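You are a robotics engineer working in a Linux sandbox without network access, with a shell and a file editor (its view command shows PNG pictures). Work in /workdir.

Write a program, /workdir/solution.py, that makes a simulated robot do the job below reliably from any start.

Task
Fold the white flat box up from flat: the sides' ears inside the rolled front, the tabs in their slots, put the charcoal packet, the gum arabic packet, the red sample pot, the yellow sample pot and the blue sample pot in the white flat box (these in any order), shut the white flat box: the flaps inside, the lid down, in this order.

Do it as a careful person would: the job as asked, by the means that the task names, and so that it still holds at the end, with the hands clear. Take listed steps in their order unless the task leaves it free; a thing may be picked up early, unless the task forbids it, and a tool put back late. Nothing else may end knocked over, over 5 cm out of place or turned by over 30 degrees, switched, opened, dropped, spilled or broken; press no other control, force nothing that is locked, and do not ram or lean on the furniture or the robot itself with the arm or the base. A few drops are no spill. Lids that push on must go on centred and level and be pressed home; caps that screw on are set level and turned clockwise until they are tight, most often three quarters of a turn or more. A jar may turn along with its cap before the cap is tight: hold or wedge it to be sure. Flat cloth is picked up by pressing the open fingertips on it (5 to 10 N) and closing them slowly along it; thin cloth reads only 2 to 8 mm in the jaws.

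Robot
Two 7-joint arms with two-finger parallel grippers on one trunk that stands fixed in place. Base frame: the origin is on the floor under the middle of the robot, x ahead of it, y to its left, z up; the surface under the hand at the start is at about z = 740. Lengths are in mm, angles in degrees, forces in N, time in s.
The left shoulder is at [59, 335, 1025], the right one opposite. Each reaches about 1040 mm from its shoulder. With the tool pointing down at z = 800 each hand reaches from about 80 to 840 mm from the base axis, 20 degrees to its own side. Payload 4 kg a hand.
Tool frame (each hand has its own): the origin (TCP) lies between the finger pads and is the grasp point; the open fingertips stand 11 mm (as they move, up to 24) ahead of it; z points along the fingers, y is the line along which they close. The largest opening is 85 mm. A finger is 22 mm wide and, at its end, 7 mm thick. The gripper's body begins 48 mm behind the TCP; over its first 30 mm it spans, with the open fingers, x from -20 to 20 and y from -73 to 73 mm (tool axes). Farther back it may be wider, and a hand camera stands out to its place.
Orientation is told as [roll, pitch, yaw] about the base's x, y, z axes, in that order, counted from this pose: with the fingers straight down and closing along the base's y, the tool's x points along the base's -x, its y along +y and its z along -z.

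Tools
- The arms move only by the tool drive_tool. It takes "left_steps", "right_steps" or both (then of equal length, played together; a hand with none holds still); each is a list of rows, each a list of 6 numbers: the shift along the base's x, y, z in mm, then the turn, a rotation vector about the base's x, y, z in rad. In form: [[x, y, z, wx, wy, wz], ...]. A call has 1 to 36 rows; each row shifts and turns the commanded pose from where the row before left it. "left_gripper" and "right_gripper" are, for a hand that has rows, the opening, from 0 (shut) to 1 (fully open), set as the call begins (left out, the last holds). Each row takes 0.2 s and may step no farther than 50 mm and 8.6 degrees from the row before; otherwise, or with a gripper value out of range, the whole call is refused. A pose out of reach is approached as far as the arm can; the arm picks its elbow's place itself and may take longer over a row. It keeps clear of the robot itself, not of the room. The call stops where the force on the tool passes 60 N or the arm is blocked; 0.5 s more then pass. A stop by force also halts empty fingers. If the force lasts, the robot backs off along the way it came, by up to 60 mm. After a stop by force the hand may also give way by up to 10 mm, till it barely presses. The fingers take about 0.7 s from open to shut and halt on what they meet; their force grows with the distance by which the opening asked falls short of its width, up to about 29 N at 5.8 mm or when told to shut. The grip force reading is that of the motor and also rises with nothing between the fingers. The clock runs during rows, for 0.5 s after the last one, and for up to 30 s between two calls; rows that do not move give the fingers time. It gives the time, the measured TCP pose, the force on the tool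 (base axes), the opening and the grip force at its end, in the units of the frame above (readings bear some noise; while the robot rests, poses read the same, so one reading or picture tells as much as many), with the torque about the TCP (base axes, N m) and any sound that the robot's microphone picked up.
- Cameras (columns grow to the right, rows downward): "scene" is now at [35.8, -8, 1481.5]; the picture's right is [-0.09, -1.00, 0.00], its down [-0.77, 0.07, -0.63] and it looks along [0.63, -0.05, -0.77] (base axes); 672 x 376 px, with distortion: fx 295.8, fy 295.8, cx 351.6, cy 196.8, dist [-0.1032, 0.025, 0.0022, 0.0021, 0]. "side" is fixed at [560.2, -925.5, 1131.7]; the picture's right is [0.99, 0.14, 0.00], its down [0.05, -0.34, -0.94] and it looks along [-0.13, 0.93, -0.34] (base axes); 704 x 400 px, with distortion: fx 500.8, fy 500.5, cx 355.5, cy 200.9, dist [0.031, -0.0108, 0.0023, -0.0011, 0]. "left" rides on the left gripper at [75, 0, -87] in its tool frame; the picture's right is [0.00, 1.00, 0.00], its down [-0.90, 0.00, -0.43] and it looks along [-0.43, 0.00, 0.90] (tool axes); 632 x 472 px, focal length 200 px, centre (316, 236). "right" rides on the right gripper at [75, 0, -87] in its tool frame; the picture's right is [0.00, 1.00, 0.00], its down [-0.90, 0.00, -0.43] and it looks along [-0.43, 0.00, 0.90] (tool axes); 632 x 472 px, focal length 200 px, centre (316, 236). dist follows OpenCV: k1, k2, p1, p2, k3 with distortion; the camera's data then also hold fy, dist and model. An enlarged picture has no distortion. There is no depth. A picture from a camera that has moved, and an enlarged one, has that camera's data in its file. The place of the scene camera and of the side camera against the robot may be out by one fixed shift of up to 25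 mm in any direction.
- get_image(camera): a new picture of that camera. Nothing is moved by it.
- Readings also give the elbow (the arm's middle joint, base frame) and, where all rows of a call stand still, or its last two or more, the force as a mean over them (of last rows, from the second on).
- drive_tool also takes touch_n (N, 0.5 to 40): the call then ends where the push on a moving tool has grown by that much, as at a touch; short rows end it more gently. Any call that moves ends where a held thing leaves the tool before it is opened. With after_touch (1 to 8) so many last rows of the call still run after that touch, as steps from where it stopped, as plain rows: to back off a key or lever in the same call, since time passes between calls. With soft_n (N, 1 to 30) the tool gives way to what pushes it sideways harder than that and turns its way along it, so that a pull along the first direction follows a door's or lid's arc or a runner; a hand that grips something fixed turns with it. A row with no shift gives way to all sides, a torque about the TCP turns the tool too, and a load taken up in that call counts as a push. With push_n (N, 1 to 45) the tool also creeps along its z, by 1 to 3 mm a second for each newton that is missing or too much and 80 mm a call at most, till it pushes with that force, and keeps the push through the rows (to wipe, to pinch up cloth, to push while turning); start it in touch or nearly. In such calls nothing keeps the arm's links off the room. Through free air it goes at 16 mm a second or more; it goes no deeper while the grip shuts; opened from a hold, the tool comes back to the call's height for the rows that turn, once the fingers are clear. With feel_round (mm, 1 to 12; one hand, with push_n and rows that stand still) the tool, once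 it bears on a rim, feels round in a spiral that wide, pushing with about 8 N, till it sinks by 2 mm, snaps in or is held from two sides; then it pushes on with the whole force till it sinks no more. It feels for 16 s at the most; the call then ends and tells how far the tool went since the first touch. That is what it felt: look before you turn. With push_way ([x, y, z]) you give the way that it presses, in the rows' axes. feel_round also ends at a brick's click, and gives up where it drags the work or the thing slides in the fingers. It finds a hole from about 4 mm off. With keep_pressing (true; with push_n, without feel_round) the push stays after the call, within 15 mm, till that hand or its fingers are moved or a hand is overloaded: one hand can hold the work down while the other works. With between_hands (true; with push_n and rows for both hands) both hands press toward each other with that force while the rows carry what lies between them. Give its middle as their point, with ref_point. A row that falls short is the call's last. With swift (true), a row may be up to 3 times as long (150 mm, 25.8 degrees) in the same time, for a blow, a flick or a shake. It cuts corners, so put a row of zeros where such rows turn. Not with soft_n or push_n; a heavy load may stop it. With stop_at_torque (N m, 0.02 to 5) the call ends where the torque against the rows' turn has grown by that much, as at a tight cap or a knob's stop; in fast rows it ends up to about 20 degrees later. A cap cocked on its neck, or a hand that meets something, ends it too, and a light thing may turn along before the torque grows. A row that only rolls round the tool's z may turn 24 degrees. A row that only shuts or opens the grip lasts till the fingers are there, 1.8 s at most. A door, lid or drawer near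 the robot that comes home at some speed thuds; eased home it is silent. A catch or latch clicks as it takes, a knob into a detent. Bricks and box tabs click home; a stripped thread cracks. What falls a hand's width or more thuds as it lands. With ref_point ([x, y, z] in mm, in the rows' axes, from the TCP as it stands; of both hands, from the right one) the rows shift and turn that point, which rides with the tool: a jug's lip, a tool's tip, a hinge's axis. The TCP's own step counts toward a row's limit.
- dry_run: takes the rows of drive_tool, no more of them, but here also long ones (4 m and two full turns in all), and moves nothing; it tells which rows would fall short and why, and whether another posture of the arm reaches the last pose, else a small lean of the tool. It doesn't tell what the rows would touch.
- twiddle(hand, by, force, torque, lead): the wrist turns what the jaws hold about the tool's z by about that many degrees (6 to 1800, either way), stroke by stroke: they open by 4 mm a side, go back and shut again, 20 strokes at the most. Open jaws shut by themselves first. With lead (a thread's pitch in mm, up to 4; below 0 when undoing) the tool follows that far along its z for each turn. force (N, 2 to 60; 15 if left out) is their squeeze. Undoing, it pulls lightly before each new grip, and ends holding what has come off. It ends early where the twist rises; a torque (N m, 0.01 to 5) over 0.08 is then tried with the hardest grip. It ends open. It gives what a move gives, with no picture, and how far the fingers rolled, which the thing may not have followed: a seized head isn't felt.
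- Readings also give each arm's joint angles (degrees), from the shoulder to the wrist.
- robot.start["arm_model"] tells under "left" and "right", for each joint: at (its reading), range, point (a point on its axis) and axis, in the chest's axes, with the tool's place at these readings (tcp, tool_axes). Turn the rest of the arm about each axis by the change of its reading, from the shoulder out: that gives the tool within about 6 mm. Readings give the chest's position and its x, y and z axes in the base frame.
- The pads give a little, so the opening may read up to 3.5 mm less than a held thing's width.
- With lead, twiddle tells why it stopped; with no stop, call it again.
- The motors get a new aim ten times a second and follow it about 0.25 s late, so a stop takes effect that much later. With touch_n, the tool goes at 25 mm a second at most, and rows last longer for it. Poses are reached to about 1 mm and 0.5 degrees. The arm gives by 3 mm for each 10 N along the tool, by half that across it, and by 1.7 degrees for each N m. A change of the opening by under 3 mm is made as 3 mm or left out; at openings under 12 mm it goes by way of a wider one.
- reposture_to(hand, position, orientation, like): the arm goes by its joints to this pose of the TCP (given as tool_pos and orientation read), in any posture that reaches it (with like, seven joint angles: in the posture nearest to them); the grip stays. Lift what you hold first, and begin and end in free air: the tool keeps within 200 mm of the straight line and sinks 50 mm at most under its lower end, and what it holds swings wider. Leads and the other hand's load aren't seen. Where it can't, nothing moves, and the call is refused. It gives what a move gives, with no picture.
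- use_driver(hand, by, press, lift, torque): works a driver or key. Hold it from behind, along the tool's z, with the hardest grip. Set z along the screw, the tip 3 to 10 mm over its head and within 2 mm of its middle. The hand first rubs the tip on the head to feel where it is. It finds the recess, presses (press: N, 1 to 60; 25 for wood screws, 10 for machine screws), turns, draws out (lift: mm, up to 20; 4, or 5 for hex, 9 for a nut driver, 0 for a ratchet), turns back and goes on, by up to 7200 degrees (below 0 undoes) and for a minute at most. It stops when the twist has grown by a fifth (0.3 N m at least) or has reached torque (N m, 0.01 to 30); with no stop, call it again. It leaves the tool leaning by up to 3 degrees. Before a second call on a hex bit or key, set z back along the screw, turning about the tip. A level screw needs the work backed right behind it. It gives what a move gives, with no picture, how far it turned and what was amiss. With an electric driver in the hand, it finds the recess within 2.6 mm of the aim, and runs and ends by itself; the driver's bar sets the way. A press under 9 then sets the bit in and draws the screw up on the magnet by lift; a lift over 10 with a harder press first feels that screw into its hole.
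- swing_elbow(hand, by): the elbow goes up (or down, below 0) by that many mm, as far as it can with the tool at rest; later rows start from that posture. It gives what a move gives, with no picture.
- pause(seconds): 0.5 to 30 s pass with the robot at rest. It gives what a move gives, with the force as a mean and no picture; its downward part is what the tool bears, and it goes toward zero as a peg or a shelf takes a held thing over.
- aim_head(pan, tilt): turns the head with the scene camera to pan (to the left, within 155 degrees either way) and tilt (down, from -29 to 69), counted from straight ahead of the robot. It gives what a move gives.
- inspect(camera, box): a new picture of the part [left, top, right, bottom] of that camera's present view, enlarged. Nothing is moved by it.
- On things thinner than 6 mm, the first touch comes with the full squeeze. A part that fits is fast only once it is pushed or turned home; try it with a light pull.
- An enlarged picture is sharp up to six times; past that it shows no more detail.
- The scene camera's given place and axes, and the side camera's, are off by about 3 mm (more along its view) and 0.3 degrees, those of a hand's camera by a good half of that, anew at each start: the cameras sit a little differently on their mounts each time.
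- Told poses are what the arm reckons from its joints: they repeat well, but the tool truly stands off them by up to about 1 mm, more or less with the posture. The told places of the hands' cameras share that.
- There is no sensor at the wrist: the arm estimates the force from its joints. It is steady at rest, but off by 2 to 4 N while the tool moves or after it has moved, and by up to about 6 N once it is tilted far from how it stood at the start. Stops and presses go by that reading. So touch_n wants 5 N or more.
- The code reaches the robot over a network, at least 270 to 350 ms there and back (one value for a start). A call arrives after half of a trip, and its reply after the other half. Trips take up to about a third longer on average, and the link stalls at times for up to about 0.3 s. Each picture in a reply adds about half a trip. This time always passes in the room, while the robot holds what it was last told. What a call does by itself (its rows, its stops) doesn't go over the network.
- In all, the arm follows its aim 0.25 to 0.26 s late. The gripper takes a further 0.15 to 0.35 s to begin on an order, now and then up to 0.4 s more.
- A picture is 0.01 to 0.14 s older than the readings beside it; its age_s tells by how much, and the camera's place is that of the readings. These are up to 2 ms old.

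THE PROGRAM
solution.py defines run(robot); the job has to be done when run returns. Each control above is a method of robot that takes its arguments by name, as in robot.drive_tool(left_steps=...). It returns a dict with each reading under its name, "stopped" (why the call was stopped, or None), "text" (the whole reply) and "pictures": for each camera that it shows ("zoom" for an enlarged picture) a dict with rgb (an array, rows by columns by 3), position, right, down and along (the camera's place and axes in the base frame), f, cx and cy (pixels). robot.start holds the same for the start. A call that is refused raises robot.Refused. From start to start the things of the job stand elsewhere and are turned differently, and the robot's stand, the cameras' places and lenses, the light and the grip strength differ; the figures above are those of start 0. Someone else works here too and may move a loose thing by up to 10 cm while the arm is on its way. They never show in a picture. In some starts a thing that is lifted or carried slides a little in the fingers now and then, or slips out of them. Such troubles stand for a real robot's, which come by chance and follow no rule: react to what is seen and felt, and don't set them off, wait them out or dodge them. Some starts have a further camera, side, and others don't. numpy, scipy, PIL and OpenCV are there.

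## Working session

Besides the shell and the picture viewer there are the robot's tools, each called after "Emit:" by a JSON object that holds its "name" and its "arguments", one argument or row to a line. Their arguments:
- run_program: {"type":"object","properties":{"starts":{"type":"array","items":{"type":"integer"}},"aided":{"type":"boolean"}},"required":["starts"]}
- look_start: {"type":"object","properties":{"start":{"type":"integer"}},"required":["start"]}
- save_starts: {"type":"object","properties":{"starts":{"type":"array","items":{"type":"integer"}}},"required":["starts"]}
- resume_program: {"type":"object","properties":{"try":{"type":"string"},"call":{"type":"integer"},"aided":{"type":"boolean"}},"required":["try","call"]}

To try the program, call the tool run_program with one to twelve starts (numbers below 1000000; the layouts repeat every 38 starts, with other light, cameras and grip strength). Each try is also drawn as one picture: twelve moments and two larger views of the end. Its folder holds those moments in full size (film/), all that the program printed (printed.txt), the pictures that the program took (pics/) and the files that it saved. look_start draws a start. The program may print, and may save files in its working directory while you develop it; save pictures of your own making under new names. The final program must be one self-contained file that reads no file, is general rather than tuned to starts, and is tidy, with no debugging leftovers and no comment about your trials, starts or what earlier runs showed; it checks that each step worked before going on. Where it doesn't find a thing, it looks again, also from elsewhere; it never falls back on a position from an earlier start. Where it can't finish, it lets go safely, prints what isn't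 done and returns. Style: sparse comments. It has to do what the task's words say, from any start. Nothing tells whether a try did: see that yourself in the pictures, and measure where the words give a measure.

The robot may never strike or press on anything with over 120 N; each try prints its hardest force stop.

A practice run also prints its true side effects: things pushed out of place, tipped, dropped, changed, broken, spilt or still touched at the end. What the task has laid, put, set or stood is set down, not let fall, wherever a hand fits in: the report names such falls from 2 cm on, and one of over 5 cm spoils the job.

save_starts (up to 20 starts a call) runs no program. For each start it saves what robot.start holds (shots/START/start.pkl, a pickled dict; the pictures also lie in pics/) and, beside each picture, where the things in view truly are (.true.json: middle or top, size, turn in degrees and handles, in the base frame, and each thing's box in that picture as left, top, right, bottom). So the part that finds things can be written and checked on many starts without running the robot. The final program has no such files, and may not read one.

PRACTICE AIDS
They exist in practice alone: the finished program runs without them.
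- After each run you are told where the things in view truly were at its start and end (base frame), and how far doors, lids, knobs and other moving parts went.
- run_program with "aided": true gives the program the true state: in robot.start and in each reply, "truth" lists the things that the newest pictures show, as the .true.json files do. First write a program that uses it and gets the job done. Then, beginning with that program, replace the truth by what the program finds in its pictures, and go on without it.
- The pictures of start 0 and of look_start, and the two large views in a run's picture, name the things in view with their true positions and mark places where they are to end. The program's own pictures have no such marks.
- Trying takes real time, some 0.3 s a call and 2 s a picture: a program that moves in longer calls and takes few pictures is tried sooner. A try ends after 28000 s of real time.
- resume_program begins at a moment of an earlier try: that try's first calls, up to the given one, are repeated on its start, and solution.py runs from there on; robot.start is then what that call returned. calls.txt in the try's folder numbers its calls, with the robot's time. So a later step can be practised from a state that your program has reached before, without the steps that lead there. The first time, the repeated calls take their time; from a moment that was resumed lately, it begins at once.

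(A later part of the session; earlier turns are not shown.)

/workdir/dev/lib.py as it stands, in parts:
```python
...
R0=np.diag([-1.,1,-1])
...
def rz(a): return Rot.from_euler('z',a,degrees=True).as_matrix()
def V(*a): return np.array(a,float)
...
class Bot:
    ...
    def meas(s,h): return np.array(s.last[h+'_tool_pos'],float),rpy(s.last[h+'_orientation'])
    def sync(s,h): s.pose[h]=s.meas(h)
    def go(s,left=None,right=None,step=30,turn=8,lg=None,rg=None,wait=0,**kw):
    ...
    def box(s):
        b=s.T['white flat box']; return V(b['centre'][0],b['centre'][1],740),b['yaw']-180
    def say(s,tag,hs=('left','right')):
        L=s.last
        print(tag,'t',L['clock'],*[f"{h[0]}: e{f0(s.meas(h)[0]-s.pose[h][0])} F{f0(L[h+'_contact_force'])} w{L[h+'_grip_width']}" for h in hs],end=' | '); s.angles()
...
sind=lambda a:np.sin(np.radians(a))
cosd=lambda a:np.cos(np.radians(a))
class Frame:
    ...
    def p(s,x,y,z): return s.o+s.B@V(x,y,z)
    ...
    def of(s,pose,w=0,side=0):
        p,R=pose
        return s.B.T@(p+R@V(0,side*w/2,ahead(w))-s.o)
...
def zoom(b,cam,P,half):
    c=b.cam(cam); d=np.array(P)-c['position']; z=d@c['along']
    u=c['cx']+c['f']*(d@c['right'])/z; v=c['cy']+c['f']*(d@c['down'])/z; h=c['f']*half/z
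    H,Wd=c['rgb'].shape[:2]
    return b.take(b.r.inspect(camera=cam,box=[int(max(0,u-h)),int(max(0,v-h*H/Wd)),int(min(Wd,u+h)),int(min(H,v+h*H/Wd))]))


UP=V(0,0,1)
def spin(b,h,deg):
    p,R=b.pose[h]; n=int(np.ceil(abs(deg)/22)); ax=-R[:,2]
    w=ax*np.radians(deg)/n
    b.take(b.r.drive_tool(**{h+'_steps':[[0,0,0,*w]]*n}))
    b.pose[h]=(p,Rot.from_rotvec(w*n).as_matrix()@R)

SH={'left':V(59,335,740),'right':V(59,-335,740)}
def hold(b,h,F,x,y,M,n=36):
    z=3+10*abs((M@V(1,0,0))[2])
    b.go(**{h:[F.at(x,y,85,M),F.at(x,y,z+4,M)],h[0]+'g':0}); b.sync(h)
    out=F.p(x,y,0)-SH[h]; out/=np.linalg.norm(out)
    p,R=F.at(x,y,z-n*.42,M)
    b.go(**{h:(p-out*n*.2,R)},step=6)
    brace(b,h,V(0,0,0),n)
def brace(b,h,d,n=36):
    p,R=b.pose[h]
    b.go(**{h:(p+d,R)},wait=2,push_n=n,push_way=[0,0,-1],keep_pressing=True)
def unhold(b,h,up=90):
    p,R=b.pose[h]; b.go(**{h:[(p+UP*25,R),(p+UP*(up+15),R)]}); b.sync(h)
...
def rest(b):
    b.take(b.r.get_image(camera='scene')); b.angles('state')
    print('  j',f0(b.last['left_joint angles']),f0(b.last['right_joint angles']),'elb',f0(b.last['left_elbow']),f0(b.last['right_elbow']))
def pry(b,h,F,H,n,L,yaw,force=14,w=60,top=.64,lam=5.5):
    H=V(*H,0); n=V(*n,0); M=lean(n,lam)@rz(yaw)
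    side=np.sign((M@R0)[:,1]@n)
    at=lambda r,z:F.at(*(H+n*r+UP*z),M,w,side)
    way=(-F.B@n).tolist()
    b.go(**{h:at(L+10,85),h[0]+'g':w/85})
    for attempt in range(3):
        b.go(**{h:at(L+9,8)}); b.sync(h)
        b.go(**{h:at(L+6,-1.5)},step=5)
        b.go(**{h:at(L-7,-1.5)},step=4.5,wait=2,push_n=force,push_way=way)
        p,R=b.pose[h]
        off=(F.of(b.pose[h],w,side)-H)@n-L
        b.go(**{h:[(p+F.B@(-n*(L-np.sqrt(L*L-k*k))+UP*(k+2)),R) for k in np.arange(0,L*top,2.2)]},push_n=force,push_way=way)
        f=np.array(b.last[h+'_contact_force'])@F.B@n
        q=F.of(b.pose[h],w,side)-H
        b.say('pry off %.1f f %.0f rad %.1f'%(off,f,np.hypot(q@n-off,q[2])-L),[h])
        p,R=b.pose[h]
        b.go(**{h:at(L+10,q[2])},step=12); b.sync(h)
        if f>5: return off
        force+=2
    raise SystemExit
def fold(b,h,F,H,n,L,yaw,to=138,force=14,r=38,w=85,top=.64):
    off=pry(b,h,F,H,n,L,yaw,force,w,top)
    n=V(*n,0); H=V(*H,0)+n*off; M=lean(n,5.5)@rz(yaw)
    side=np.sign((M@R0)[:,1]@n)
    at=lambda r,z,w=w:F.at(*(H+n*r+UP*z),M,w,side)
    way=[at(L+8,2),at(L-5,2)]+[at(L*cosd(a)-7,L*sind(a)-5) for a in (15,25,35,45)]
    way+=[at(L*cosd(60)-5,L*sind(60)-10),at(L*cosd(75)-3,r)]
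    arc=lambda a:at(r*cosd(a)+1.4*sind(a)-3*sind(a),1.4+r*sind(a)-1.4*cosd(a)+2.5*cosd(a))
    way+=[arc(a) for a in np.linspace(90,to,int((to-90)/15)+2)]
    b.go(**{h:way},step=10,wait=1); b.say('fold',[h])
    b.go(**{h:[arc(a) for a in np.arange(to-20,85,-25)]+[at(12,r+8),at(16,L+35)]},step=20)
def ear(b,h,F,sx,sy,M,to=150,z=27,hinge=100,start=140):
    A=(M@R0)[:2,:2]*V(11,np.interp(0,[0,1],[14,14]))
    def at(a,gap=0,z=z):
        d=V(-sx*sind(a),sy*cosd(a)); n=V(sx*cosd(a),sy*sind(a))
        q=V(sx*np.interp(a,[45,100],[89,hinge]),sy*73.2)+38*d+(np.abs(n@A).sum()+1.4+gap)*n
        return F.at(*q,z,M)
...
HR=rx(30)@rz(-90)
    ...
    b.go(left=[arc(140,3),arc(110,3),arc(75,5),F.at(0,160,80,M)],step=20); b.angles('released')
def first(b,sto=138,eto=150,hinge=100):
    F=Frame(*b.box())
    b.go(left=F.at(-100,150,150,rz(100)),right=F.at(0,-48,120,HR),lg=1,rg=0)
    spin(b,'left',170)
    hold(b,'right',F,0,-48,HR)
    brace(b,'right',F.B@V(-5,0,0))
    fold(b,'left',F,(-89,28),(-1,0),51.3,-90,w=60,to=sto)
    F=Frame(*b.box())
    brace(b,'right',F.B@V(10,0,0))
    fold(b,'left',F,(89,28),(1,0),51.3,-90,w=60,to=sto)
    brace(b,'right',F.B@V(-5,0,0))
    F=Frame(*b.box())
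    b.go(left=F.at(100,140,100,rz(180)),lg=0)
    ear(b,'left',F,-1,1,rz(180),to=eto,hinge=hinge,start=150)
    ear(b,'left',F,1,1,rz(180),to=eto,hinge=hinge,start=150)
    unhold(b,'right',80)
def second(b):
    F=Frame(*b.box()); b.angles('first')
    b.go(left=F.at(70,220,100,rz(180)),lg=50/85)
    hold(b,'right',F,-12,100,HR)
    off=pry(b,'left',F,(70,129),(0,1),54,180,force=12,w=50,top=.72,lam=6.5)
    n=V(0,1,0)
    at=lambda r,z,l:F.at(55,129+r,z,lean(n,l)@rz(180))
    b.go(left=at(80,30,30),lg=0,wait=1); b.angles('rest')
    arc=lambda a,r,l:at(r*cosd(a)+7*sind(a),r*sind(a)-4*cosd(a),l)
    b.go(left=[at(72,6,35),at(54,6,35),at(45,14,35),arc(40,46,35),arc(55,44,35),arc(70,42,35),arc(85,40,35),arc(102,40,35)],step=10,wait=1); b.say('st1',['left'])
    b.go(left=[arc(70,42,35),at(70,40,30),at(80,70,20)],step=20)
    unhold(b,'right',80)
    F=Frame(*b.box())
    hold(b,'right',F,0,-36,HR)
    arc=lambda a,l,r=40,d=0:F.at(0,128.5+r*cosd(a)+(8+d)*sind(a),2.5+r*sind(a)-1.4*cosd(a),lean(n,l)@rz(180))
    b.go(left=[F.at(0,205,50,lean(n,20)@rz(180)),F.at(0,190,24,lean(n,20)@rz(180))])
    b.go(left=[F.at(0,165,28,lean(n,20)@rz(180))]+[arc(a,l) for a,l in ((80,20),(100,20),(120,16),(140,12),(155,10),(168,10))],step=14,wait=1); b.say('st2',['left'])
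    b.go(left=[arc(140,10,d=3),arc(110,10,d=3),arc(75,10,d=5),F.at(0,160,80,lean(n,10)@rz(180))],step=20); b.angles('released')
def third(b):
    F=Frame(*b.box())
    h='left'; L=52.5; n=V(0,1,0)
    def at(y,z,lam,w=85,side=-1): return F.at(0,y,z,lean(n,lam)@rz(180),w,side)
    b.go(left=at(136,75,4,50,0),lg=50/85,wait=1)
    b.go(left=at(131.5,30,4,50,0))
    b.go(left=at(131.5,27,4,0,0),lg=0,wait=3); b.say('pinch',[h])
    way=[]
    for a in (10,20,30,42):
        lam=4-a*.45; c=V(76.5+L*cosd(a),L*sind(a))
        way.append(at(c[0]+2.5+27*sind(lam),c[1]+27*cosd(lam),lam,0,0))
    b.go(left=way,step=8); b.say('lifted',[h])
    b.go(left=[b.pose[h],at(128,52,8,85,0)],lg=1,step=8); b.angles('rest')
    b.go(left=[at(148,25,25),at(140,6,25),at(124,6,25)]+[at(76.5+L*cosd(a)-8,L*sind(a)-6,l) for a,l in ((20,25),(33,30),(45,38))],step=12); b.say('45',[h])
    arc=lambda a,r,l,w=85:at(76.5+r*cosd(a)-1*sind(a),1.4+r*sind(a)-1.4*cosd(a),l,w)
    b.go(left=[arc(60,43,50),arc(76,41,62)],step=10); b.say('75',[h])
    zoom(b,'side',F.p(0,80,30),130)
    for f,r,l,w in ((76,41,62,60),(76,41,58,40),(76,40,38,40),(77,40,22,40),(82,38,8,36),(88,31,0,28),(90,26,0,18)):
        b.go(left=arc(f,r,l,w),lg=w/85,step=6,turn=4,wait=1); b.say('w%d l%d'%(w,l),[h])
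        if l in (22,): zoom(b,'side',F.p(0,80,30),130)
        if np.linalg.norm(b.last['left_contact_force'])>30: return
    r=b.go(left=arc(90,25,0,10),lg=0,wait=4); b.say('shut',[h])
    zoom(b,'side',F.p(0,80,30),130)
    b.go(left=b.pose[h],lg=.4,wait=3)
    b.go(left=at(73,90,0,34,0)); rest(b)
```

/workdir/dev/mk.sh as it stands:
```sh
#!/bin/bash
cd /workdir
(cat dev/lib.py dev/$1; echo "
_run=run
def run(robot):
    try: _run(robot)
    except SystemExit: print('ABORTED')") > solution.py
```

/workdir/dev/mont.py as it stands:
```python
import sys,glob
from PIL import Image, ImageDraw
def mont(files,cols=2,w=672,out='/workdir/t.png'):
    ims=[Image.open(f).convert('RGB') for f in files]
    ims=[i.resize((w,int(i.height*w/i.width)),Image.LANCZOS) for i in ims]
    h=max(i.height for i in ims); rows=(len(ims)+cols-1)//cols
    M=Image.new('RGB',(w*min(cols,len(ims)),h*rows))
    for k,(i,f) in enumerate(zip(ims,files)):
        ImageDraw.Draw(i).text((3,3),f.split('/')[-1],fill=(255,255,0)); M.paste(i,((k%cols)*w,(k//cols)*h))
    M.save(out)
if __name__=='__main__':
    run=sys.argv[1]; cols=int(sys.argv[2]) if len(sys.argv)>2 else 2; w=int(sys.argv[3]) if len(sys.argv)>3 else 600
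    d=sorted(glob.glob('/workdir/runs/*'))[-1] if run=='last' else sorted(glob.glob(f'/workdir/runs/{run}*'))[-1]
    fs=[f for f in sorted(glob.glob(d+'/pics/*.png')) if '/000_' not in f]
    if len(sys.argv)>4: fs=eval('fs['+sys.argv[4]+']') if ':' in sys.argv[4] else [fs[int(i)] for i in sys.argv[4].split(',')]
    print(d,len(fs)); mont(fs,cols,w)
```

```bash
cd /workdir; python3 - <<'EOF'
s=open('/workdir/dev/lib.py').read()
s=s.replace("""    b.go(**{h:way},step=10,wait=1); b.say('fold',[h])
    b.go(**{h:[arc(a) for a in np.arange(to-20,85,-25)]+[at(12,r+8),at(16,L+35)]},step=20)
""","""    b.go(**{h:way},step=10,wait=1)
    if press:
        b.say('fold',[h]); b.sync(h)
        b.go(**{h:arc(to+press)},step=4,wait=2)
    b.say('fold',[h])
    b.go(**{h:[arc(a) for a in np.arange(to-20,85,-25)]+[at(4,r+8),at(6,L+35)]},step=20)
""")
s=s.replace("def fold(b,h,F,H,n,L,yaw,to=138,force=14,r=38,w=85,top=.64):","def fold(b,h,F,H,n,L,yaw,to=138,force=14,r=38,w=85,top=.64,press=0):")
s=s.replace("        b.say('fold',[h]); b.sync(h)\n        b.go(**{h:arc(to+press)},step=4,wait=2)","        b.say('fold',[h])\n        b.go(**{h:at(-r-3,-press)},step=4,wait=2)")
i=s.index("def first("); j=s.index("def second(")
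s=s[:i]+'''def tuck(b,h,F,sx,sy,M,wend=20,z=22):
    side=-np.sign((M@R0)[0,1]*sx)
    at=lambda x,y,z=z,w=34:F.at(sx*x,sy*y,z,M,w,side)
    def arc(a,z=z):
        d=V(-sind(a),cosd(a)); n=V(cosd(a),sind(a))
        c=V(89,73.2)+36*d+(8*abs(n[0])+11*abs(n[1])+1.4)*n
        return at(c[0]+8,c[1],z)
    b.go(**{h:[arc(-70,85),arc(-70)],h[0]+'g':34/85})
    b.go(**{h:[arc(a) for a in range(-50,71,20)]+[at(68,40)]},step=16); b.say('ear',[h])
    b.go(**{h:at(91-wend,40,z,wend),h[0]+'g':wend/85},wait=2); b.say('pinch',[h])
    b.go(**{h:[at(90-wend,60,z,wend),at(89-wend,100,z,wend),at(89-wend,100,85,wend)]},step=20)
def first(b,press=8):
    F=Frame(*b.box()); M=rz(-90)
    b.go(left=F.at(-100,150,150,rz(100)),right=F.at(0,-48,120,HR),lg=1,rg=0)
    spin(b,'left',170)
    hold(b,'right',F,0,-48,HR)
    brace(b,'right',F.B@V(-5,0,0))
    fold(b,'left',F,(-89,28),(-1,0),51.3,-90,w=60,to=170,press=press)
    F=Frame(*b.box())
    brace(b,'right',F.B@V(10,0,0))
    fold(b,'left',F,(89,28),(1,0),51.3,-90,w=60,to=170,press=press)
    brace(b,'right',F.B@V(-5,0,0))
    F=Frame(*b.box())
    tuck(b,'left',F,1,1,M)
    tuck(b,'left',F,-1,1,M)
    unhold(b,'right',80)
'''+s[j:]
s=s.replace("    b.go(left=F.at(70,220,100,rz(180)),lg=50/85)","    b.go(left=F.at(70,220,100,rz(180)),lg=50/85)")
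i=s.index("    arc=lambda a,r,l,w=85:at(76.5+r*cosd(a)-1*sind(a)")
s=s[:i]+'''    arc=lambda a,r,l,w=85:at(76.5+r*cosd(a)-1*sind(a),1.4+r*sind(a)-1.4*cosd(a),l,w)
    b.go(left=[arc(60,43,45),arc(76,41,52),arc(88,38,52)],step=10); b.say('88',[h])
    zoom(b,'side',F.p(0,80,30),130)
    for f,r,l,w in ((88,38,48,42),(88,38,25,38),(88,34,8,32),(89,28,0,26),(90,24,0,17)):
        b.go(left=arc(f,r,l,w),lg=w/85,step=6,turn=4,wait=1); b.say('w%d l%d'%(w,l),[h])
        if l in (8,): zoom(b,'side',F.p(0,80,30),130)
        if np.linalg.norm(b.last['left_contact_force'])>35: return
    r=b.go(left=arc(91,24,0,10),lg=0,wait=4); b.say('shut',[h])
    zoom(b,'side',F.p(0,80,30),130)
    b.go(left=b.pose[h],lg=.4,wait=3)
    b.go(left=at(73,90,0,34,0)); rest(b)
'''
open('/workdir/dev/lib.py','w').write(s)
EOF
cat > dev/e18.py <<'EOF'
def run(robot):
    b=Bot(robot)
    first(b,8 if b.box()[0][1]>20 else 3); second(b); third(b)
EOF
dev/mk.sh e18.py; python3 dev/mock.py 36 | cut -c1-60 | grep -B1 -A1 '!!'
```

```text
pry off -7.0 f 14 rad 0.3 t 23.1 l: e(0 0 0) F(-14 1 -0) w60
   !! hands within 2
fold t 29.9 l: e(-0 -0 0) F(0 0 0) w60.0 |  (551 45 741) -4 
   !! hands within 0
fold t 32.0 l: e(0 -0 -0) F(0 0 0) w60.0 |  (551 45 741) -4 
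   !! hands within 2
pry off -7.0 f 14 rad 0.3 t 46.9 l: e(0 0 0) F(14 -1 -0) w60
   !! hands within 5
fold t 53.7 l: e(-0 0 0) F(0 0 0) w60.0 |  (551 45 741) -4 0
   !! hands within 3
fold t 55.8 l: e(-0 0 -0) F(0 0 0) w60.0 |  (551 45 741) -4 
   !! hands within 5
ear t 65.2 l: e(-0 0 -0) F(0 0 0) w34.0 |  (551 45 741) -4 0
--
w32 l8 t 146.5 l: e(0 0 -0) F(0 0 0) w32.0 |  (551 45 741) -
   !! hands within 2
w26 l0 t 148.0 l: e(0 0 -0) F(0 0 0) w26.0 |  (551 45 741) -
```

Emit:
{"name": "run_program", "arguments": {
  "starts": [36,15],
  "aided": true
}}

```text
start 36: the program ran to its end; ended at 166 s after 75 calls; force stops 0; side effects: set box is still touched; picture: runs/030_start36/film.png
truly, at the start (base frame, mm): white flat box middle [551.0, 45.0, 741.0], turned 176.0 degrees; charcoal packet middle [614.0, -364.0, 757.0], turned -25.0 degrees; white flat box inside top [551.0, 43.0, 743.0], turned 176.0 degrees; gum arabic packet middle [569.0, -459.0, 758.0], turned -25.0 degrees; sample pot middle [644.0, 337.0, 763.0], turned -93.0 degrees; sample pot middle [565.0, 340.0, 763.0], turned -93.0 degrees; sample pot middle [485.0, 344.0, 763.0], turned -93.0 degrees; white flat box inner wall middle [563.0, 204.0, 741.0], turned to -0.0 degrees (shut 90.0, open 0.0); white flat box right front ear middle [445.0, 156.0, 741.0], turned to -0.0 degrees (shut 90.0, open 0.0); white flat box wall top middle [561.0, 176.0, 741.0], turned to -0.0 degrees (shut 90.0, open 0.0); white flat box front wall middle [559.0, 147.0, 741.0], turned to -0.0 degrees (shut 90.0, open 0.0); jar board middle [565.0, 340.0, 744.0], turned -93.0 degrees; white flat box right lid wing middle [433.0, -149.0, 741.0], turned to 0.0 degrees (shut 90.0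, open 0.0); white flat box right back ear middle [430.0, -48.0, 741.0], turned to 0.0 degrees (shut 90.0, open 0.0); white flat box lid middle [537.0, -154.0, 741.0], turned to 0.0 degrees (shut 90.0, open 0.0); white flat box back wall middle [544.0, -57.0, 741.0], turned to -0.0 degrees (shut 90.0, open 0.0)
truly, at the end (base frame, mm): white flat box middle [548.0, 43.0, 741.0], turned 176.0 degrees; charcoal packet middle [614.0, -364.0, 757.0], turned -25.0 degrees; white flat box inside top [548.0, 41.0, 743.0], turned 176.0 degrees; gum arabic packet middle [569.0, -459.0, 758.0], turned -25.0 degrees; sample pot middle [645.0, 337.0, 763.0], turned -93.0 degrees; sample pot middle [565.0, 340.0, 763.0], turned -93.0 degrees; sample pot middle [485.0, 344.0, 763.0], turned -93.0 degrees; white flat box inner wall middle [555.0, 130.0, 800.0], turned to 75.0 degrees (shut 90.0, open 0.0); white flat box back wall middle [541.0, -59.0, 741.0], turned to 0.2 degrees (shut 90.0, open 0.0); white flat box wall top middle [556.0, 151.0, 785.0], turned to 25.1 degrees (shut 90.0, open 0.0); white flat box front wall middle [555.0, 135.0, 762.0], turned to 52.1 degrees (shut 90.0, open 0.0); white flat box right side middle [459.0, 50.0, 767.0], turned to 88.3 degrees (shut 90.0, open 0.0); white flat box left side middle [638.0, 36.0, 767.0], turned to 88.7 degrees (shut 90.0, open 0.0); white flat box left front ear middle [614.0, 113.0, 768.0], turned to 87.7 degrees (shut 90.0, open 0.0); white flat box right front ear middle [493.0, 122.0, 768.0], turned to 87.0 degrees (shut 90.0, open 0.0); white flat box right back ear middle [433.0, -44.0, 766.0], turned to -39.9 degrees (shut 90.0, open 0.0)
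truly, parts that move: white flat box inner wall turns from 90 (shut) to 0 (open) degrees: -0 at the start, -1.3 to 143.3 on the way, 75 at the end; white flat box right front ear turns from 90 (shut) to 0 (open) degrees: -0 at the start, -78.8 to 158.7 on the way, 87 at the end; white flat box wall top turns from 90 (shut) to 0 (open) degrees: -0 at the start, -0 to 46.7 on the way, 25.1 at the end; white flat box front wall turns from 90 (shut) to 0 (open) degrees: -0 at the start, -0.1 to 90.6 on the way, 52.1 at the end; white flat box right lid wing turns from 90 (shut) to 0 (open) degrees: 0 at the start, 0 to 0 on the way, -0 at the end; white flat box right back ear turns from 90 (shut) to 0 (open) degrees: 0 at the start, -78.9 to 0.2 on the way, -39.9 at the end; white flat box lid turns from 90 (shut) to 0 (open) degrees: 0 at the start, -0.9 to 0 on the way, -0.5 at the end; white flat box back wall turns from 90 (shut) to 0 (open) degrees: -0 at the start, -0.5 to 0.8 on the way, 0.2 at the end
45 741) -3 0 Nbe=-40 Fbe=-35 Nside=88 Fside=82 Ffe=155
pinch t 69.9 l: e(1 -0 -3) F(-0 0 0) w20.0 |  (550 45 741) -2 0 Nbe=-40 Fbe=-35 Nside=88 Fside=88 Ffe=160
ear t 80.1 l: e(1 -0 -3) F(1 0 0) w34.0 |  (550 45 741) -2 0 Nfe=153 Nbe=-40 Fbe=-35 Nside=84 Fside=89
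pinch t 81.5 l: e(1 -0 -3) F(-1 0 2) w20.0 |  (550 45 741) -2 0 Nfe=159 Nbe=-40 Fbe=-35 Nside=91 Fside=89
first (551 45 741) -3 0 Nfe=87 Nbe=-40 Fbe=-35 Nside=89 Fside=88
pry off -0.2 f 9 rad 1.5 t 105.2 l: e(0 0 0) F(1 9 5) w51.2 |  (549 44 742) -4 0 inner=15 Nfe=85 top=31 Nside=90 Fside=88 Ffe=88
rest (549 44 742) -4 0 inner=-1 Nfe=85 top=9 Nside=90 Fside=88 Ffe=88
st1 t 113.5 l: e(1 1 -1) F(2 3 0) w0.0 |  (548 43 742) -4 0 inner=76 Nfe=85 top=25 Nside=89 Fside=88 Ffe=88
st2 t 129.2 l: e(1 -0 1) F(2 2 4) w0.0 |  (548 43 741) -4 0 inner=143 Nfe=85 top=28 Nbe=-40 Nside=88 Fside=88 Ffe=88
released (548 43 741) -4 0 inner=74 Nfe=85 top=13 Nbe=-40 Fbe=-35 Nside=88 Fside=88
pinch t 137.7 l: e(2 3 -1) F(2 4 1) w3.2 |  (548 43 741) -4 0 inner=73 Nfe=85 top=13 Nbe=-40 Nside=88 Fside=88 Ffe=88
lifted t 140.1 l: e(1 3 -1) F(2 4 0) w3.2 |  (548 43 741) -4 0 inner=54 Nfe=85 top=13 front=38 Nbe=-40 Nside=88 Fside=88 Ffe=88
rest (548 43 741) -4 0 inner=68 Nfe=85 top=13 front=16 Nbe=-40 Nside=88 Fside=88 Ffe=88
45 t 146.4 l: e(0 -1 -2) F(2 4 -1) w85.3 |  (548 43 741) -4 0 inner=68 Nfe=85 top=13 front=47 Nbe=-40 Nside=88 Fside=88 Ffe=88
88 t 148.0 l: e(2 1 2) F(2 5 5) w85.3 |  (548 43 741) -4 0 inner=68 Nfe=89 top=13 front=88 Nbe=-40 Nside=87 Fside=88 Ffe=90
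w42 l48 t 150.3 l: e(1 0 -0) F(3 4 2) w42.8 |  (548 43 741) -4 0 inner=68 Nfe=90 top=13 front=89 Nbe=-40 Nside=87 Fside=88 Ffe=90
w38 l25 t 152.6 l: e(0 0 -1) F(2 3 0) w37.9 |  (548 43 741) -4 0 inner=85 Nfe=90 top=15 front=90 Nbe=-40 Nside=87 Fside=88 Ffe=90
w32 l8 t 154.6 l: e(1 1 1) F(0 3 5) w32.1 |  (548 43 741) -4 0 inner=106 Nfe=90 top=18 front=90 Nbe=-40 Nside=87 Fside=88 Ffe=90
   !! hands within 5
w26 l0 t 157.2 l: e(1 2 2) F(2 3 3) w23.7 |  (548 43 741) -4 0 inner=124 Nfe=90 top=21 front=90 Nbe=-40 Nside=87 Fside=88 Ffe=90
w17 l0 t 158.5 l: e(1 1 4) F(-1 4 8) w19.2 |  (548 43 741) -4 0 inner=129 Nfe=90 top=25 front=90 Nbe=-40 Nside=87 Fside=88 Ffe=90
shut t 160.8 l: e(1 1 3) F(-1 4 9) w12.0 |  (548 43 741) -4 0 inner=126 Nfe=90 top=45 front=91 Nbe=-40 Nside=88 Fside=89 Ffe=90
state (548 43 741) -4 0 inner=75 Nfe=87 top=25 front=52 Nbe=-40 Nside=88 Fside=89 Ffe=88
  j (51 50 51 84 -40 66 11) (3 54 -27 96 -17 22 84) elb (271 84 1294) (398 -318 1275)

start 15: the program ran to its end; ended at 165 s after 74 calls; force stops 0; side effects: set box is still touched; picture: runs/030_start15/film.png
truly, at the start (base frame, mm): white flat box middle [550.0, -16.0, 741.0], turned -179.0 degrees; charcoal packet middle [603.0, -403.0, 757.0], turned -92.0 degrees; white flat box inside top [550.0, -18.0, 743.0], turned -179.0 degrees; gum arabic packet middle [498.0, -399.0, 758.0], turned -92.0 degrees; sample pot middle [634.0, 295.0, 763.0], turned -90.0 degrees; sample pot middle [554.0, 295.0, 763.0], turned -90.0 degrees; sample pot middle [474.0, 294.0, 763.0], turned -90.0 degrees; white flat box inner wall middle [547.0, 144.0, 741.0], turned to -0.0 degrees (shut 90.0, open 0.0); jar board middle [554.0, 295.0, 744.0], turned -90.0 degrees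; white flat box wall top middle [547.0, 115.0, 741.0], turned to -0.0 degrees (shut 90.0, open 0.0); white flat box front wall middle [548.0, 86.0, 741.0], turned to -0.0 degrees (shut 90.0, open 0.0); white flat box right front ear middle [433.0, 85.0, 741.0], turned to -0.0 degrees (shut 90.0, open 0.0); white flat box left front ear middle [662.0, 89.0, 741.0], turned to -0.0 degrees (shut 90.0, open 0.0); white flat box right back ear middle [437.0, -120.0, 741.0], turned to 0.0 degrees (shut 90.0, open 0.0); white flat box right lid wing middle [449.0, -220.0, 741.0], turned to 0.0 degrees (shut 90.0, open 0.0); white flat box right side middle [435.0, -18.0, 741.0], turned to 0.0 degrees (shut 90.0, open 0.0)
truly, at the end (base frame, mm): white flat box middle [545.0, -20.0, 741.0], turned 180.0 degrees; charcoal packet middle [603.0, -403.0, 757.0], turned -92.0 degrees; white flat box inside top [545.0, -21.0, 743.0], turned 180.0 degrees; gum arabic packet middle [498.0, -399.0, 758.0], turned -92.0 degrees; sample pot middle [634.0, 295.0, 763.0], turned -90.0 degrees; sample pot middle [554.0, 295.0, 763.0], turned -90.0 degrees; sample pot middle [474.0, 294.0, 763.0], turned -90.0 degrees; white flat box inner wall middle [545.0, 67.0, 799.0], turned to 76.1 degrees (shut 90.0, open 0.0); white flat box back wall middle [545.0, -122.0, 741.0], turned to 0.3 degrees (shut 90.0, open 0.0); white flat box wall top middle [545.0, 89.0, 785.0], turned to 26.3 degrees (shut 90.0, open 0.0); white flat box front wall middle [545.0, 73.0, 762.0], turned to 52.1 degrees (shut 90.0, open 0.0); white flat box right side middle [455.0, -19.0, 767.0], turned to 87.7 degrees (shut 90.0, open 0.0); white flat box left side middle [634.0, -20.0, 767.0], turned to 89.4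 degrees (shut 90.0, open 0.0); white flat box right front ear middle [484.0, 56.0, 768.0], turned to 86.0 degrees (shut 90.0, open 0.0); white flat box left front ear middle [605.0, 55.0, 767.0], turned to 86.9 degrees (shut 90.0, open 0.0); white flat box right back ear middle [437.0, -115.0, 766.0], turned to -39.6 degrees (shut 90.0, open 0.0)
truly, parts that move: white flat box inner wall turns from 90 (shut) to 0 (open) degrees: -0 at the start, -1.2 to 145 on the way, 76.1 at the end; white flat box wall top turns from 90 (shut) to 0 (open) degrees: -0 at the start, -0 to 51.4 on the way, 26.3 at the end; white flat box front wall turns from 90 (shut) to 0 (open) degrees: -0 at the start, -0.1 to 90.6 on the way, 52.1 at the end; white flat box right front ear turns from 90 (shut) to 0 (open) degrees: -0 at the start, -78.8 to 158.8 on the way, 86 at the end; white flat box left front ear turns from 90 (shut) to 0 (open) degrees: -0 at the start, -78.9 to 158.9 on the way, 86.9 at the end; white flat box right back ear turns from 90 (shut) to 0 (open) degrees: 0 at the start, -78.8 to 0.1 on the way, -39.6 at the end; white flat box right lid wing turns from 90 (shut) to 0 (open) degrees: 0 at the start, 0 to 0 on the way, 0 at the end; white flat box right side turns from 90 (shut) to 0 (open) degrees: 0 at the start, 0 to 161.7 on the way, 87.7 at the end
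e=-42 Fside=86
pinch t 69.6 l: e(0 -0 0) F(-1 -0 1) w20.3 |  (548 -15 741) 2 0 top=1 Ffe=159 Nbe=-40 Nside=88 Fbe=-42 Fside=89
ear t 78.6 l: e(0 -1 0) F(-0 2 -1) w34.3 |  (548 -15 741) 2 0 top=1 Nfe=154 Nbe=-40 Nside=85 Fbe=-42 Fside=91
pinch t 80.1 l: e(0 -1 1) F(-1 -2 -1) w20.6 |  (548 -15 741) 2 0 top=1 Nfe=159 Nbe=-40 Nside=89 Fbe=-42 Fside=91
first (548 -15 741) 2 0 top=1 Nfe=86 Nbe=-40 Nside=89 Fbe=-42 Fside=91
pry off -0.9 f 8 rad 1.0 t 103.8 l: e(0 0 0) F(-0 8 4) w52.1 |  (546 -17 742) 1 0 inner=15 top=30 Nfe=84 Ffe=86 Nside=90 Fside=91
rest (546 -17 742) 1 0 inner=-1 top=8 Nfe=84 Ffe=86 Nside=89 Fside=91
st1 t 111.5 l: e(0 1 -1) F(-1 1 -1) w0.0 |  (545 -18 742) 0 0 inner=75 top=24 Nfe=84 Ffe=86 Nside=89 Fside=91
st2 t 127.4 l: e(1 -0 1) F(0 0 4) w0.0 |  (545 -19 741) 0 0 inner=145 top=26 Nfe=84 Ffe=86 Nbe=-40 Nside=88 Fside=91
released (545 -19 741) 0 0 inner=75 top=13 Nfe=84 Nbe=-40 Nside=88 Fbe=-42 Fside=91
pinch t 135.2 l: e(1 4 -1) F(-2 2 0) w2.8 |  (545 -19 741) 0 0 inner=74 top=12 Nfe=84 Ffe=86 Nbe=-40 Nside=88 Fside=91
lifted t 137.7 l: e(1 4 -2) F(-1 5 -2) w2.8 |  (545 -19 741) 0 0 inner=56 top=12 front=37 Nfe=84 Ffe=86 Nbe=-40 Nside=88 Fside=90
rest (545 -19 741) 0 0 inner=69 top=13 front=15 Nfe=84 Ffe=86 Nbe=-40 Nside=88 Fside=90
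45 t 145.0 l: e(0 0 -2) F(1 1 -5) w85.0 |  (545 -19 741) 0 0 inner=69 top=13 front=46 Nfe=85 Ffe=87 Nbe=-40 Nside=88 Fside=90
88 t 146.7 l: e(1 1 -0) F(-0 4 2) w85.0 |  (545 -19 741) 0 0 inner=69 top=13 front=88 Nfe=89 Ffe=90 Nbe=-40 Nside=86 Fside=89
w42 l48 t 149.0 l: e(0 1 -1) F(-0 1 -2) w42.7 |  (545 -19 741) 0 0 inner=69 top=12 front=89 Nfe=90 Ffe=90 Nbe=-40 Nside=86 Fside=89
w38 l25 t 151.3 l: e(-0 -0 -1) F(-2 2 1) w38.5 |  (545 -19 741) 0 0 inner=84 top=14 front=90 Nfe=90 Ffe=90 Nbe=-40 Nside=86 Fside=89
w32 l8 t 153.3 l: e(1 0 0) F(-2 2 4) w32.5 |  (545 -19 741) 0 0 inner=107 top=17 front=90 Nfe=90 Ffe=90 Nbe=-40 Nside=86 Fside=89
   !! hands within 4
w26 l0 t 155.9 l: e(1 1 1) F(-1 2 5) w26.9 |  (545 -19 741) 0 0 inner=123 top=19 front=90 Nfe=90 Ffe=90 Nbe=-40 Nside=86 Fside=89
w17 l0 t 157.2 l: e(1 0 3) F(-3 1 8) w19.9 |  (545 -19 741) 0 0 inner=128 top=27 front=90 Nfe=90 Ffe=90 Nbe=-40 Nside=87 Fside=89
shut t 159.6 l: e(2 2 1) F(-2 3 6) w11.5 |  (545 -19 741) 0 0 inner=124 top=49 front=90 Nfe=90 Ffe=90 Nbe=-40 Nside=87 Fside=89
state (545 -20 741) 0 0 inner=76 top=26 front=52 Nfe=86 Ffe=87 Nbe=-40 Nside=88 Fside=89
  j (56 52 53 80 -42 69 1) (-7 55 -31 97 -11 26 89) elb (253 55 1279) (398 -376 1271)
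```

```bash
cd /workdir; python3 - <<'EOF'
import sys,glob; sys.path.insert(0,'dev')
from mont import mont
fs=sorted(glob.glob('runs/030_start36/pics/*zoom.png'))[1:]
print(fs); mont(fs,2,700)
EOF
tail -8 runs/030_start36/calls.txt; head -9 runs/030_start36/printed.txt | cut -c1-150;  head -9 runs/030_start15/printed.txt | cut -c1-150
```

```text
['runs/030_start36/pics/092_zoom.png', 'runs/030_start36/pics/096_zoom.png']
68 154.9 s inspect
69 157.2 s drive_tool
70 158.5 s drive_tool
71 160.8 s drive_tool
72 161.2 s inspect
73 164.4 s drive_tool
74 165.8 s drive_tool
75 166.2 s get_image
pry off -3.0 f 11 rad -1.5 t 23.3 l: e(0 0 0) F(-10 3 3) w62.0 |  (553 44 741) -5 0 Nside=38
   !! hands within 3
fold t 30.4 l: e(-1 -1 11) F(-7 1 20) w62.4 |  (553 44 741) -5 0 Nfe=-53 Nbe=-53 Nside=155
   !! hands within 4
fold t 32.4 l: e(0 0 0) F(-25 5 36) w66.8 |  (554 44 741) -5 0 Nfe=-79 Nbe=-79 Nside=162
pry off -4.1 f 10 rad -0.4 t 47.0 l: e(0 0 0) F(10 1 3) w61.6 |  (552 45 741) -4 0 Nbe=-40 Nside=89 Fside=42
fold t 53.6 l: e(0 0 0) F(9 -1 18) w62.9 |  (552 45 741) -4 0 Nbe=-40 Fbe=-22 Nside=89 Fside=145 Ffe=-22
fold t 57.0 l: e(-7 0 -3) F(-4 2 18) w68.5 |  (547 45 741) -2 0 front=1 Nbe=-40 Fbe=-72 Nside=88 Fside=158 Ffe=-72
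   (left tool)
pry off -2.1 f 10 rad -0.7 t 23.3 l: e(0 0 0) F(-10 0 0) w61.6 |  (550 -16 741) 1 0 Nside=38
   !! hands within 3
fold t 30.5 l: e(-2 -1 10) F(-10 0 20) w63.3 |  (551 -16 741) 1 0 Nfe=-57 Nbe=-57 Nside=156
   !! hands within 3
fold t 32.3 l: e(0 0 0) F(-14 3 32) w64.4 |  (551 -16 741) 1 0 Nfe=-79 Nbe=-79 Nside=162
   !! hands within 4
pry off -4.7 f 9 rad -0.5 t 48.2 l: e(0 0 0) F(9 2 2) w61.9 |  (548 -15 741) 2 0 Nbe=-40 Nside=88 Fside=44
   !! hands within 5
fold t 55.1 l: e(0 0 0) F(7 0 19) w62.6 |  (549 -15 741) 2 0 Ffe=-21 Nbe=-40 Nside=88 Fbe=-21 Fside=145
```

View /workdir/t.png

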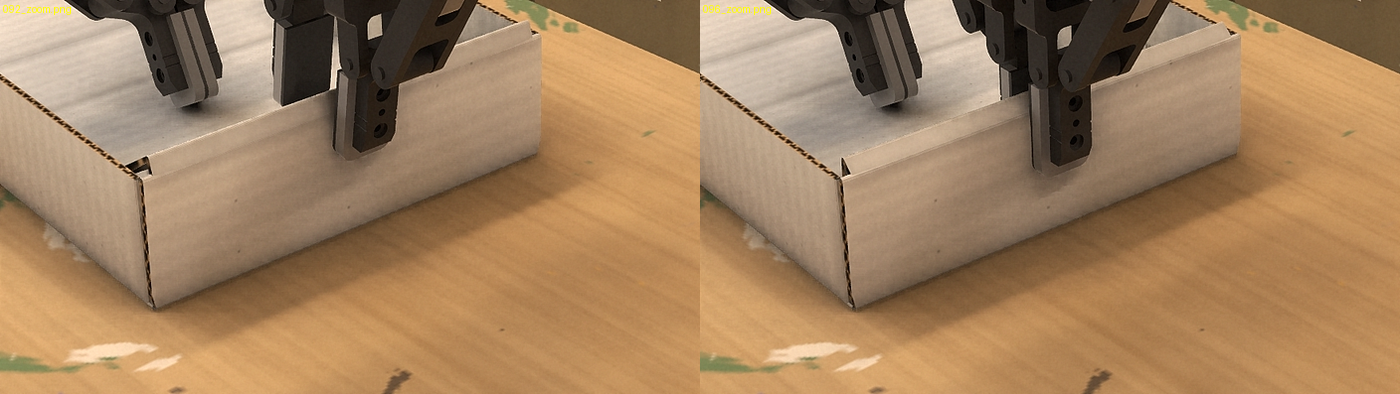

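```bash
cd /workdir; cat > dev/e19.py <<'EOF'
def run(robot):
    b=Bot(robot)
    rest(b)
    F=Frame(*b.box())
    h='left'; n=V(0,1,0)
    for k in range(5):
        p,R=b.pose[h]
        r=b.go(left=(p-UP*7,R),step=3.5,wait=1); b.say('down z%.0f'%F.of(b.meas(h),12)[2],[h])
        if np.linalg.norm(b.last['left_contact_force'])>45: break
    print(r['text'][-300:])
    zoom(b,'side',F.p(0,80,30),130)
    p,R=b.pose[h]
    b.go(left=(p+UP*10,R),lg=.4,wait=3)
    b.go(left=(p+UP*90,R)); rest(b)
    zoom(b,'side',F.p(0,80,30),130)
EOF
dev/mk.sh e19.py
```

```text
(no output)
```

Emit:
{"name": "resume_program", "arguments": {
  "try": "runs/030_start36",
  "call": 71,
  "aided": true
}}

```text
start 36: the program ran to its end; ended at 171 s after 10 calls; force stops 0; side effects: set box is still touched; picture: runs/031_start36/film.png
truly, at the start (base frame, mm): white flat box middle [551.0, 45.0, 741.0], turned 176.0 degrees; charcoal packet middle [614.0, -364.0, 757.0], turned -25.0 degrees; white flat box inside top [551.0, 43.0, 743.0], turned 176.0 degrees; gum arabic packet middle [569.0, -459.0, 758.0], turned -25.0 degrees; sample pot middle [644.0, 337.0, 763.0], turned -93.0 degrees; sample pot middle [565.0, 340.0, 763.0], turned -93.0 degrees; sample pot middle [485.0, 344.0, 763.0], turned -93.0 degrees; white flat box inner wall middle [563.0, 204.0, 741.0], turned to -0.0 degrees (shut 90.0, open 0.0); white flat box right front ear middle [445.0, 156.0, 741.0], turned to -0.0 degrees (shut 90.0, open 0.0); white flat box wall top middle [561.0, 176.0, 741.0], turned to -0.0 degrees (shut 90.0, open 0.0); white flat box front wall middle [559.0, 147.0, 741.0], turned to -0.0 degrees (shut 90.0, open 0.0); jar board middle [565.0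, 340.0, 744.0], turned -93.0 degrees; white flat box right lid wing middle [433.0, -149.0, 741.0], turned to 0.0 degrees (shut 90.0, open 0.0); white flat box right back ear middle [430.0, -48.0, 741.0], turned to 0.0 degrees (shut 90.0, open 0.0); white flat box lid middle [537.0, -154.0, 741.0], turned to 0.0 degrees (shut 90.0, open 0.0); white flat box back wall middle [544.0, -57.0, 741.0], turned to -0.0 degrees (shut 90.0, open 0.0)
truly, at the end (base frame, mm): white flat box middle [548.0, 43.0, 741.0], turned 176.0 degrees; charcoal packet middle [614.0, -364.0, 757.0], turned -25.0 degrees; white flat box inside top [548.0, 41.0, 743.0], turned 176.0 degrees; gum arabic packet middle [569.0, -459.0, 758.0], turned -25.0 degrees; sample pot middle [645.0, 337.0, 763.0], turned -93.0 degrees; sample pot middle [565.0, 340.0, 763.0], turned -93.0 degrees; sample pot middle [485.0, 344.0, 763.0], turned -93.0 degrees; white flat box back wall middle [541.0, -59.0, 741.0], turned to 0.3 degrees (shut 90.0, open 0.0); white flat box inner wall middle [555.0, 127.0, 798.0], turned to 75.1 degrees (shut 90.0, open 0.0); white flat box right side middle [459.0, 49.0, 767.0], turned to 88.2 degrees (shut 90.0, open 0.0); white flat box wall top middle [557.0, 151.0, 785.0], turned to 31.8 degrees (shut 90.0, open 0.0); white flat box left side middle [638.0, 36.0, 767.0], turned to 88.7 degrees (shut 90.0, open 0.0); white flat box right back ear middle [434.0, -44.0, 766.0], turned to -39.9 degrees (shut 90.0, open 0.0); white flat box left back ear middle [647.0, -62.0, 766.0], turned to -34.9 degrees (shut 90.0, open 0.0); white flat box front wall middle [555.0, 135.0, 762.0], turned to 52.2 degrees (shut 90.0, open 0.0); white flat box left front ear middle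 [614.0, 112.0, 768.0], turned to 87.7 degrees (shut 90.0, open 0.0)
truly, parts that move: white flat box inner wall turns from 90 (shut) to 0 (open) degrees: -0 at the start, -1.3 to 143.3 on the way, 75.1 at the end; white flat box right front ear turns from 90 (shut) to 0 (open) degrees: -0 at the start, -78.8 to 158.7 on the way, 89.4 at the end; white flat box wall top turns from 90 (shut) to 0 (open) degrees: -0 at the start, -0 to 59.7 on the way, 31.8 at the end; white flat box front wall turns from 90 (shut) to 0 (open) degrees: -0 at the start, -0.1 to 90.6 on the way, 52.2 at the end; white flat box right lid wing turns from 90 (shut) to 0 (open) degrees: 0 at the start, 0 to 0 on the way, -0 at the end; white flat box right back ear turns from 90 (shut) to 0 (open) degrees: 0 at the start, -78.9 to 0.2 on the way, -39.9 at the end; white flat box lid turns from 90 (shut) to 0 (open) degrees: 0 at the start, -0.9 to 0 on the way, -0.5 at the end; white flat box back wall turns from 90 (shut) to 0 (open) degrees: -0 at the start, -0.5 to 0.8 on the way, 0.3 at the end
state (548 43 741) -4 0 top=47 inner=125 front=91 Ffe=90 Nfe=90 Nside=88 Fside=89 Nbe=-40
  j (50 55 49 86 -45 60 14) (3 54 -27 96 -17 22 84) elb (288 68 1262) (398 -318 1275)
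down z27 t 162.8 l: e(0 1 6) F(-5 7 18) w9.2 |  (548 43 741) -4 0 top=56 inner=123 front=91 Ffe=90 Nfe=90 Nside=88 Fside=89 Nbe=-40
down z27 t 164.2 l: e(0 1 12) F(-9 8 32) w9.2 |  (548 43 741) -4 0 top=58 inner=121 front=90 Ffe=90 Nfe=90 Nside=88 Fside=89 Nbe=-40
down z27 t 165.7 l: e(0 0 0) F(-13 10 44) w9.2 |  (548 43 741) -4 0 top=59 inner=120 front=90 Ffe=90 Nfe=90 Nside=88 Fside=89 Nbe=-40
ight_joint angles: [3.0, 54.0, -27.2, 95.7, -17.0, 21.4, 84.1]
right_elbow: [399.1, -318.0, 1273.9]
left joints allow a turn about the tool's z of: [240.0, -200.0]
chest position: [-1.6, -0.1, 1024.7]
chest axes: [[1.0, 0.0, 0.0017], [0.0, 1.0, 0.0], [-0.0017, 0.0, 1.0]]
head pan, tilt: [-7.3, 53.4]
state (548 43 741) -4 0 top=32 inner=75 front=52 Ffe=88 Nside=88 Fside=89 Nbe=-40 Fbe=-35
  j (52 48 54 82 -39 69 11) (3 54 -27 96 -17 22 84) elb (262 88 1304) (398 -318 1275)
```

```bash
cd /workdir; python3 - <<'EOF'
s=open('/workdir/dev/lib.py').read()
s=s.replace("""    b.go(**{h:way},step=10,wait=1)
    if press:
        b.say('fold',[h])
        b.go(**{h:at(-r-3,-press)},step=4,wait=2)
    b.say('fold',[h])
    b.go(**{h:[arc(a) for a in np.arange(to-20,85,-25)]+[at(4,r+8),at(6,L+35)]},step=20)
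""","""    if press: way+=[loaded(h,arc(a),f) for a,f in ((145,15),(155,20),(161,press))]
    b.go(**{h:way},step=10,wait=2)
    b.say('fold',[h])
    b.go(**{h:[arc(a) for a in np.arange(to+(15 if press else -20),85,-25)]+[at(6 if press else 24,r+8),at(8 if press else 30,L+35)]},step=20)
""")
s=s.replace("def pry(","""def loaded(h,pose,f):
    p,R=pose; out=(p-SH[h])*V(1,1,0); out/=np.linalg.norm(out)
    return p-UP*f*.5-out*f*.2,R
def pry(""")
s=s.replace("def first(b,press=8):","def first(b,press=27):").replace("w=60,to=170,press=press","w=60,to=132,press=press")
i=s.index("    off=pry(b,'left',F,(70,129)"); j=s.index("    unhold(b,'right',80)\n    F=Frame(*b.box())\n    hold(b,'right',F,0,-36,HR)")
s=s[:i]+"    n=V(0,1,0)\n    fold(b,'left',F,(70,129),(0,1),54,180,to=90,w=48,force=12,top=.72)\n"+s[j:]
s=s.replace("lg=50/85)\n    hold","lg=48/85)\n    hold")
open('/workdir/dev/lib.py','w').write(s)
EOF
cat > dev/e18.py <<'EOF'
def run(robot):
    b=Bot(robot)
    first(b); second(b); third(b)
EOF
dev/mk.sh e18.py; python3 dev/mock.py 36 | cut -c1-60 | grep -B1 -A1 '!!'; sed -n '/^def fold/,/^def ear/p' dev/lib.py
```

```text
pry off -7.0 f 14 rad 0.3 t 23.1 l: e(0 0 0) F(-14 1 -0) w60
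   !! hands within 5
fold t 30.3 l: e(0 -0 0) F(0 0 0) w60.0 |  (551 45 741) -4 0
   !! hands within 5
pry off -7.0 f 14 rad 0.3 t 45.2 l: e(0 0 0) F(14 -1 -0) w60
--
w32 l8 t 141.4 l: e(0 0 -0) F(0 0 0) w32.0 |  (551 45 741) -
   !! hands within 2
w26 l0 t 142.9 l: e(0 0 -0) F(0 0 0) w26.0 |  (551 45 741) -
def fold(b,h,F,H,n,L,yaw,to=138,force=14,r=38,w=85,top=.64,press=0):
    off=pry(b,h,F,H,n,L,yaw,force,w,top)
    n=V(*n,0); H=V(*H,0)+n*off; M=lean(n,5.5)@rz(yaw)
    side=np.sign((M@R0)[:,1]@n)
    at=lambda r,z,w=w:F.at(*(H+n*r+UP*z),M,w,side)
    way=[at(L+8,2),at(L-5,2)]+[at(L*cosd(a)-7,L*sind(a)-5) for a in (15,25,35,45)]
    way+=[at(L*cosd(60)-5,L*sind(60)-10),at(L*cosd(75)-3,r)]
    arc=lambda a:at(r*cosd(a)+1.4*sind(a)-3*sind(a),1.4+r*sind(a)-1.4*cosd(a)+2.5*cosd(a))
    way+=[arc(a) for a in np.linspace(90,to,int((to-90)/15)+2)]
    if press: way+=[loaded(h,arc(a),f) for a,f in ((145,15),(155,20),(161,press))]
    b.go(**{h:way},step=10,wait=2)
    b.say('fold',[h])
    b.go(**{h:[arc(a) for a in np.arange(to+(15 if press else -20),85,-25)]+[at(6 if press else 24,r+8),at(8 if press else 30,L+35)]},step=20)
def ear(b,h,F,sx,sy,M,to=150,z=27,hinge=100,start=140):
```

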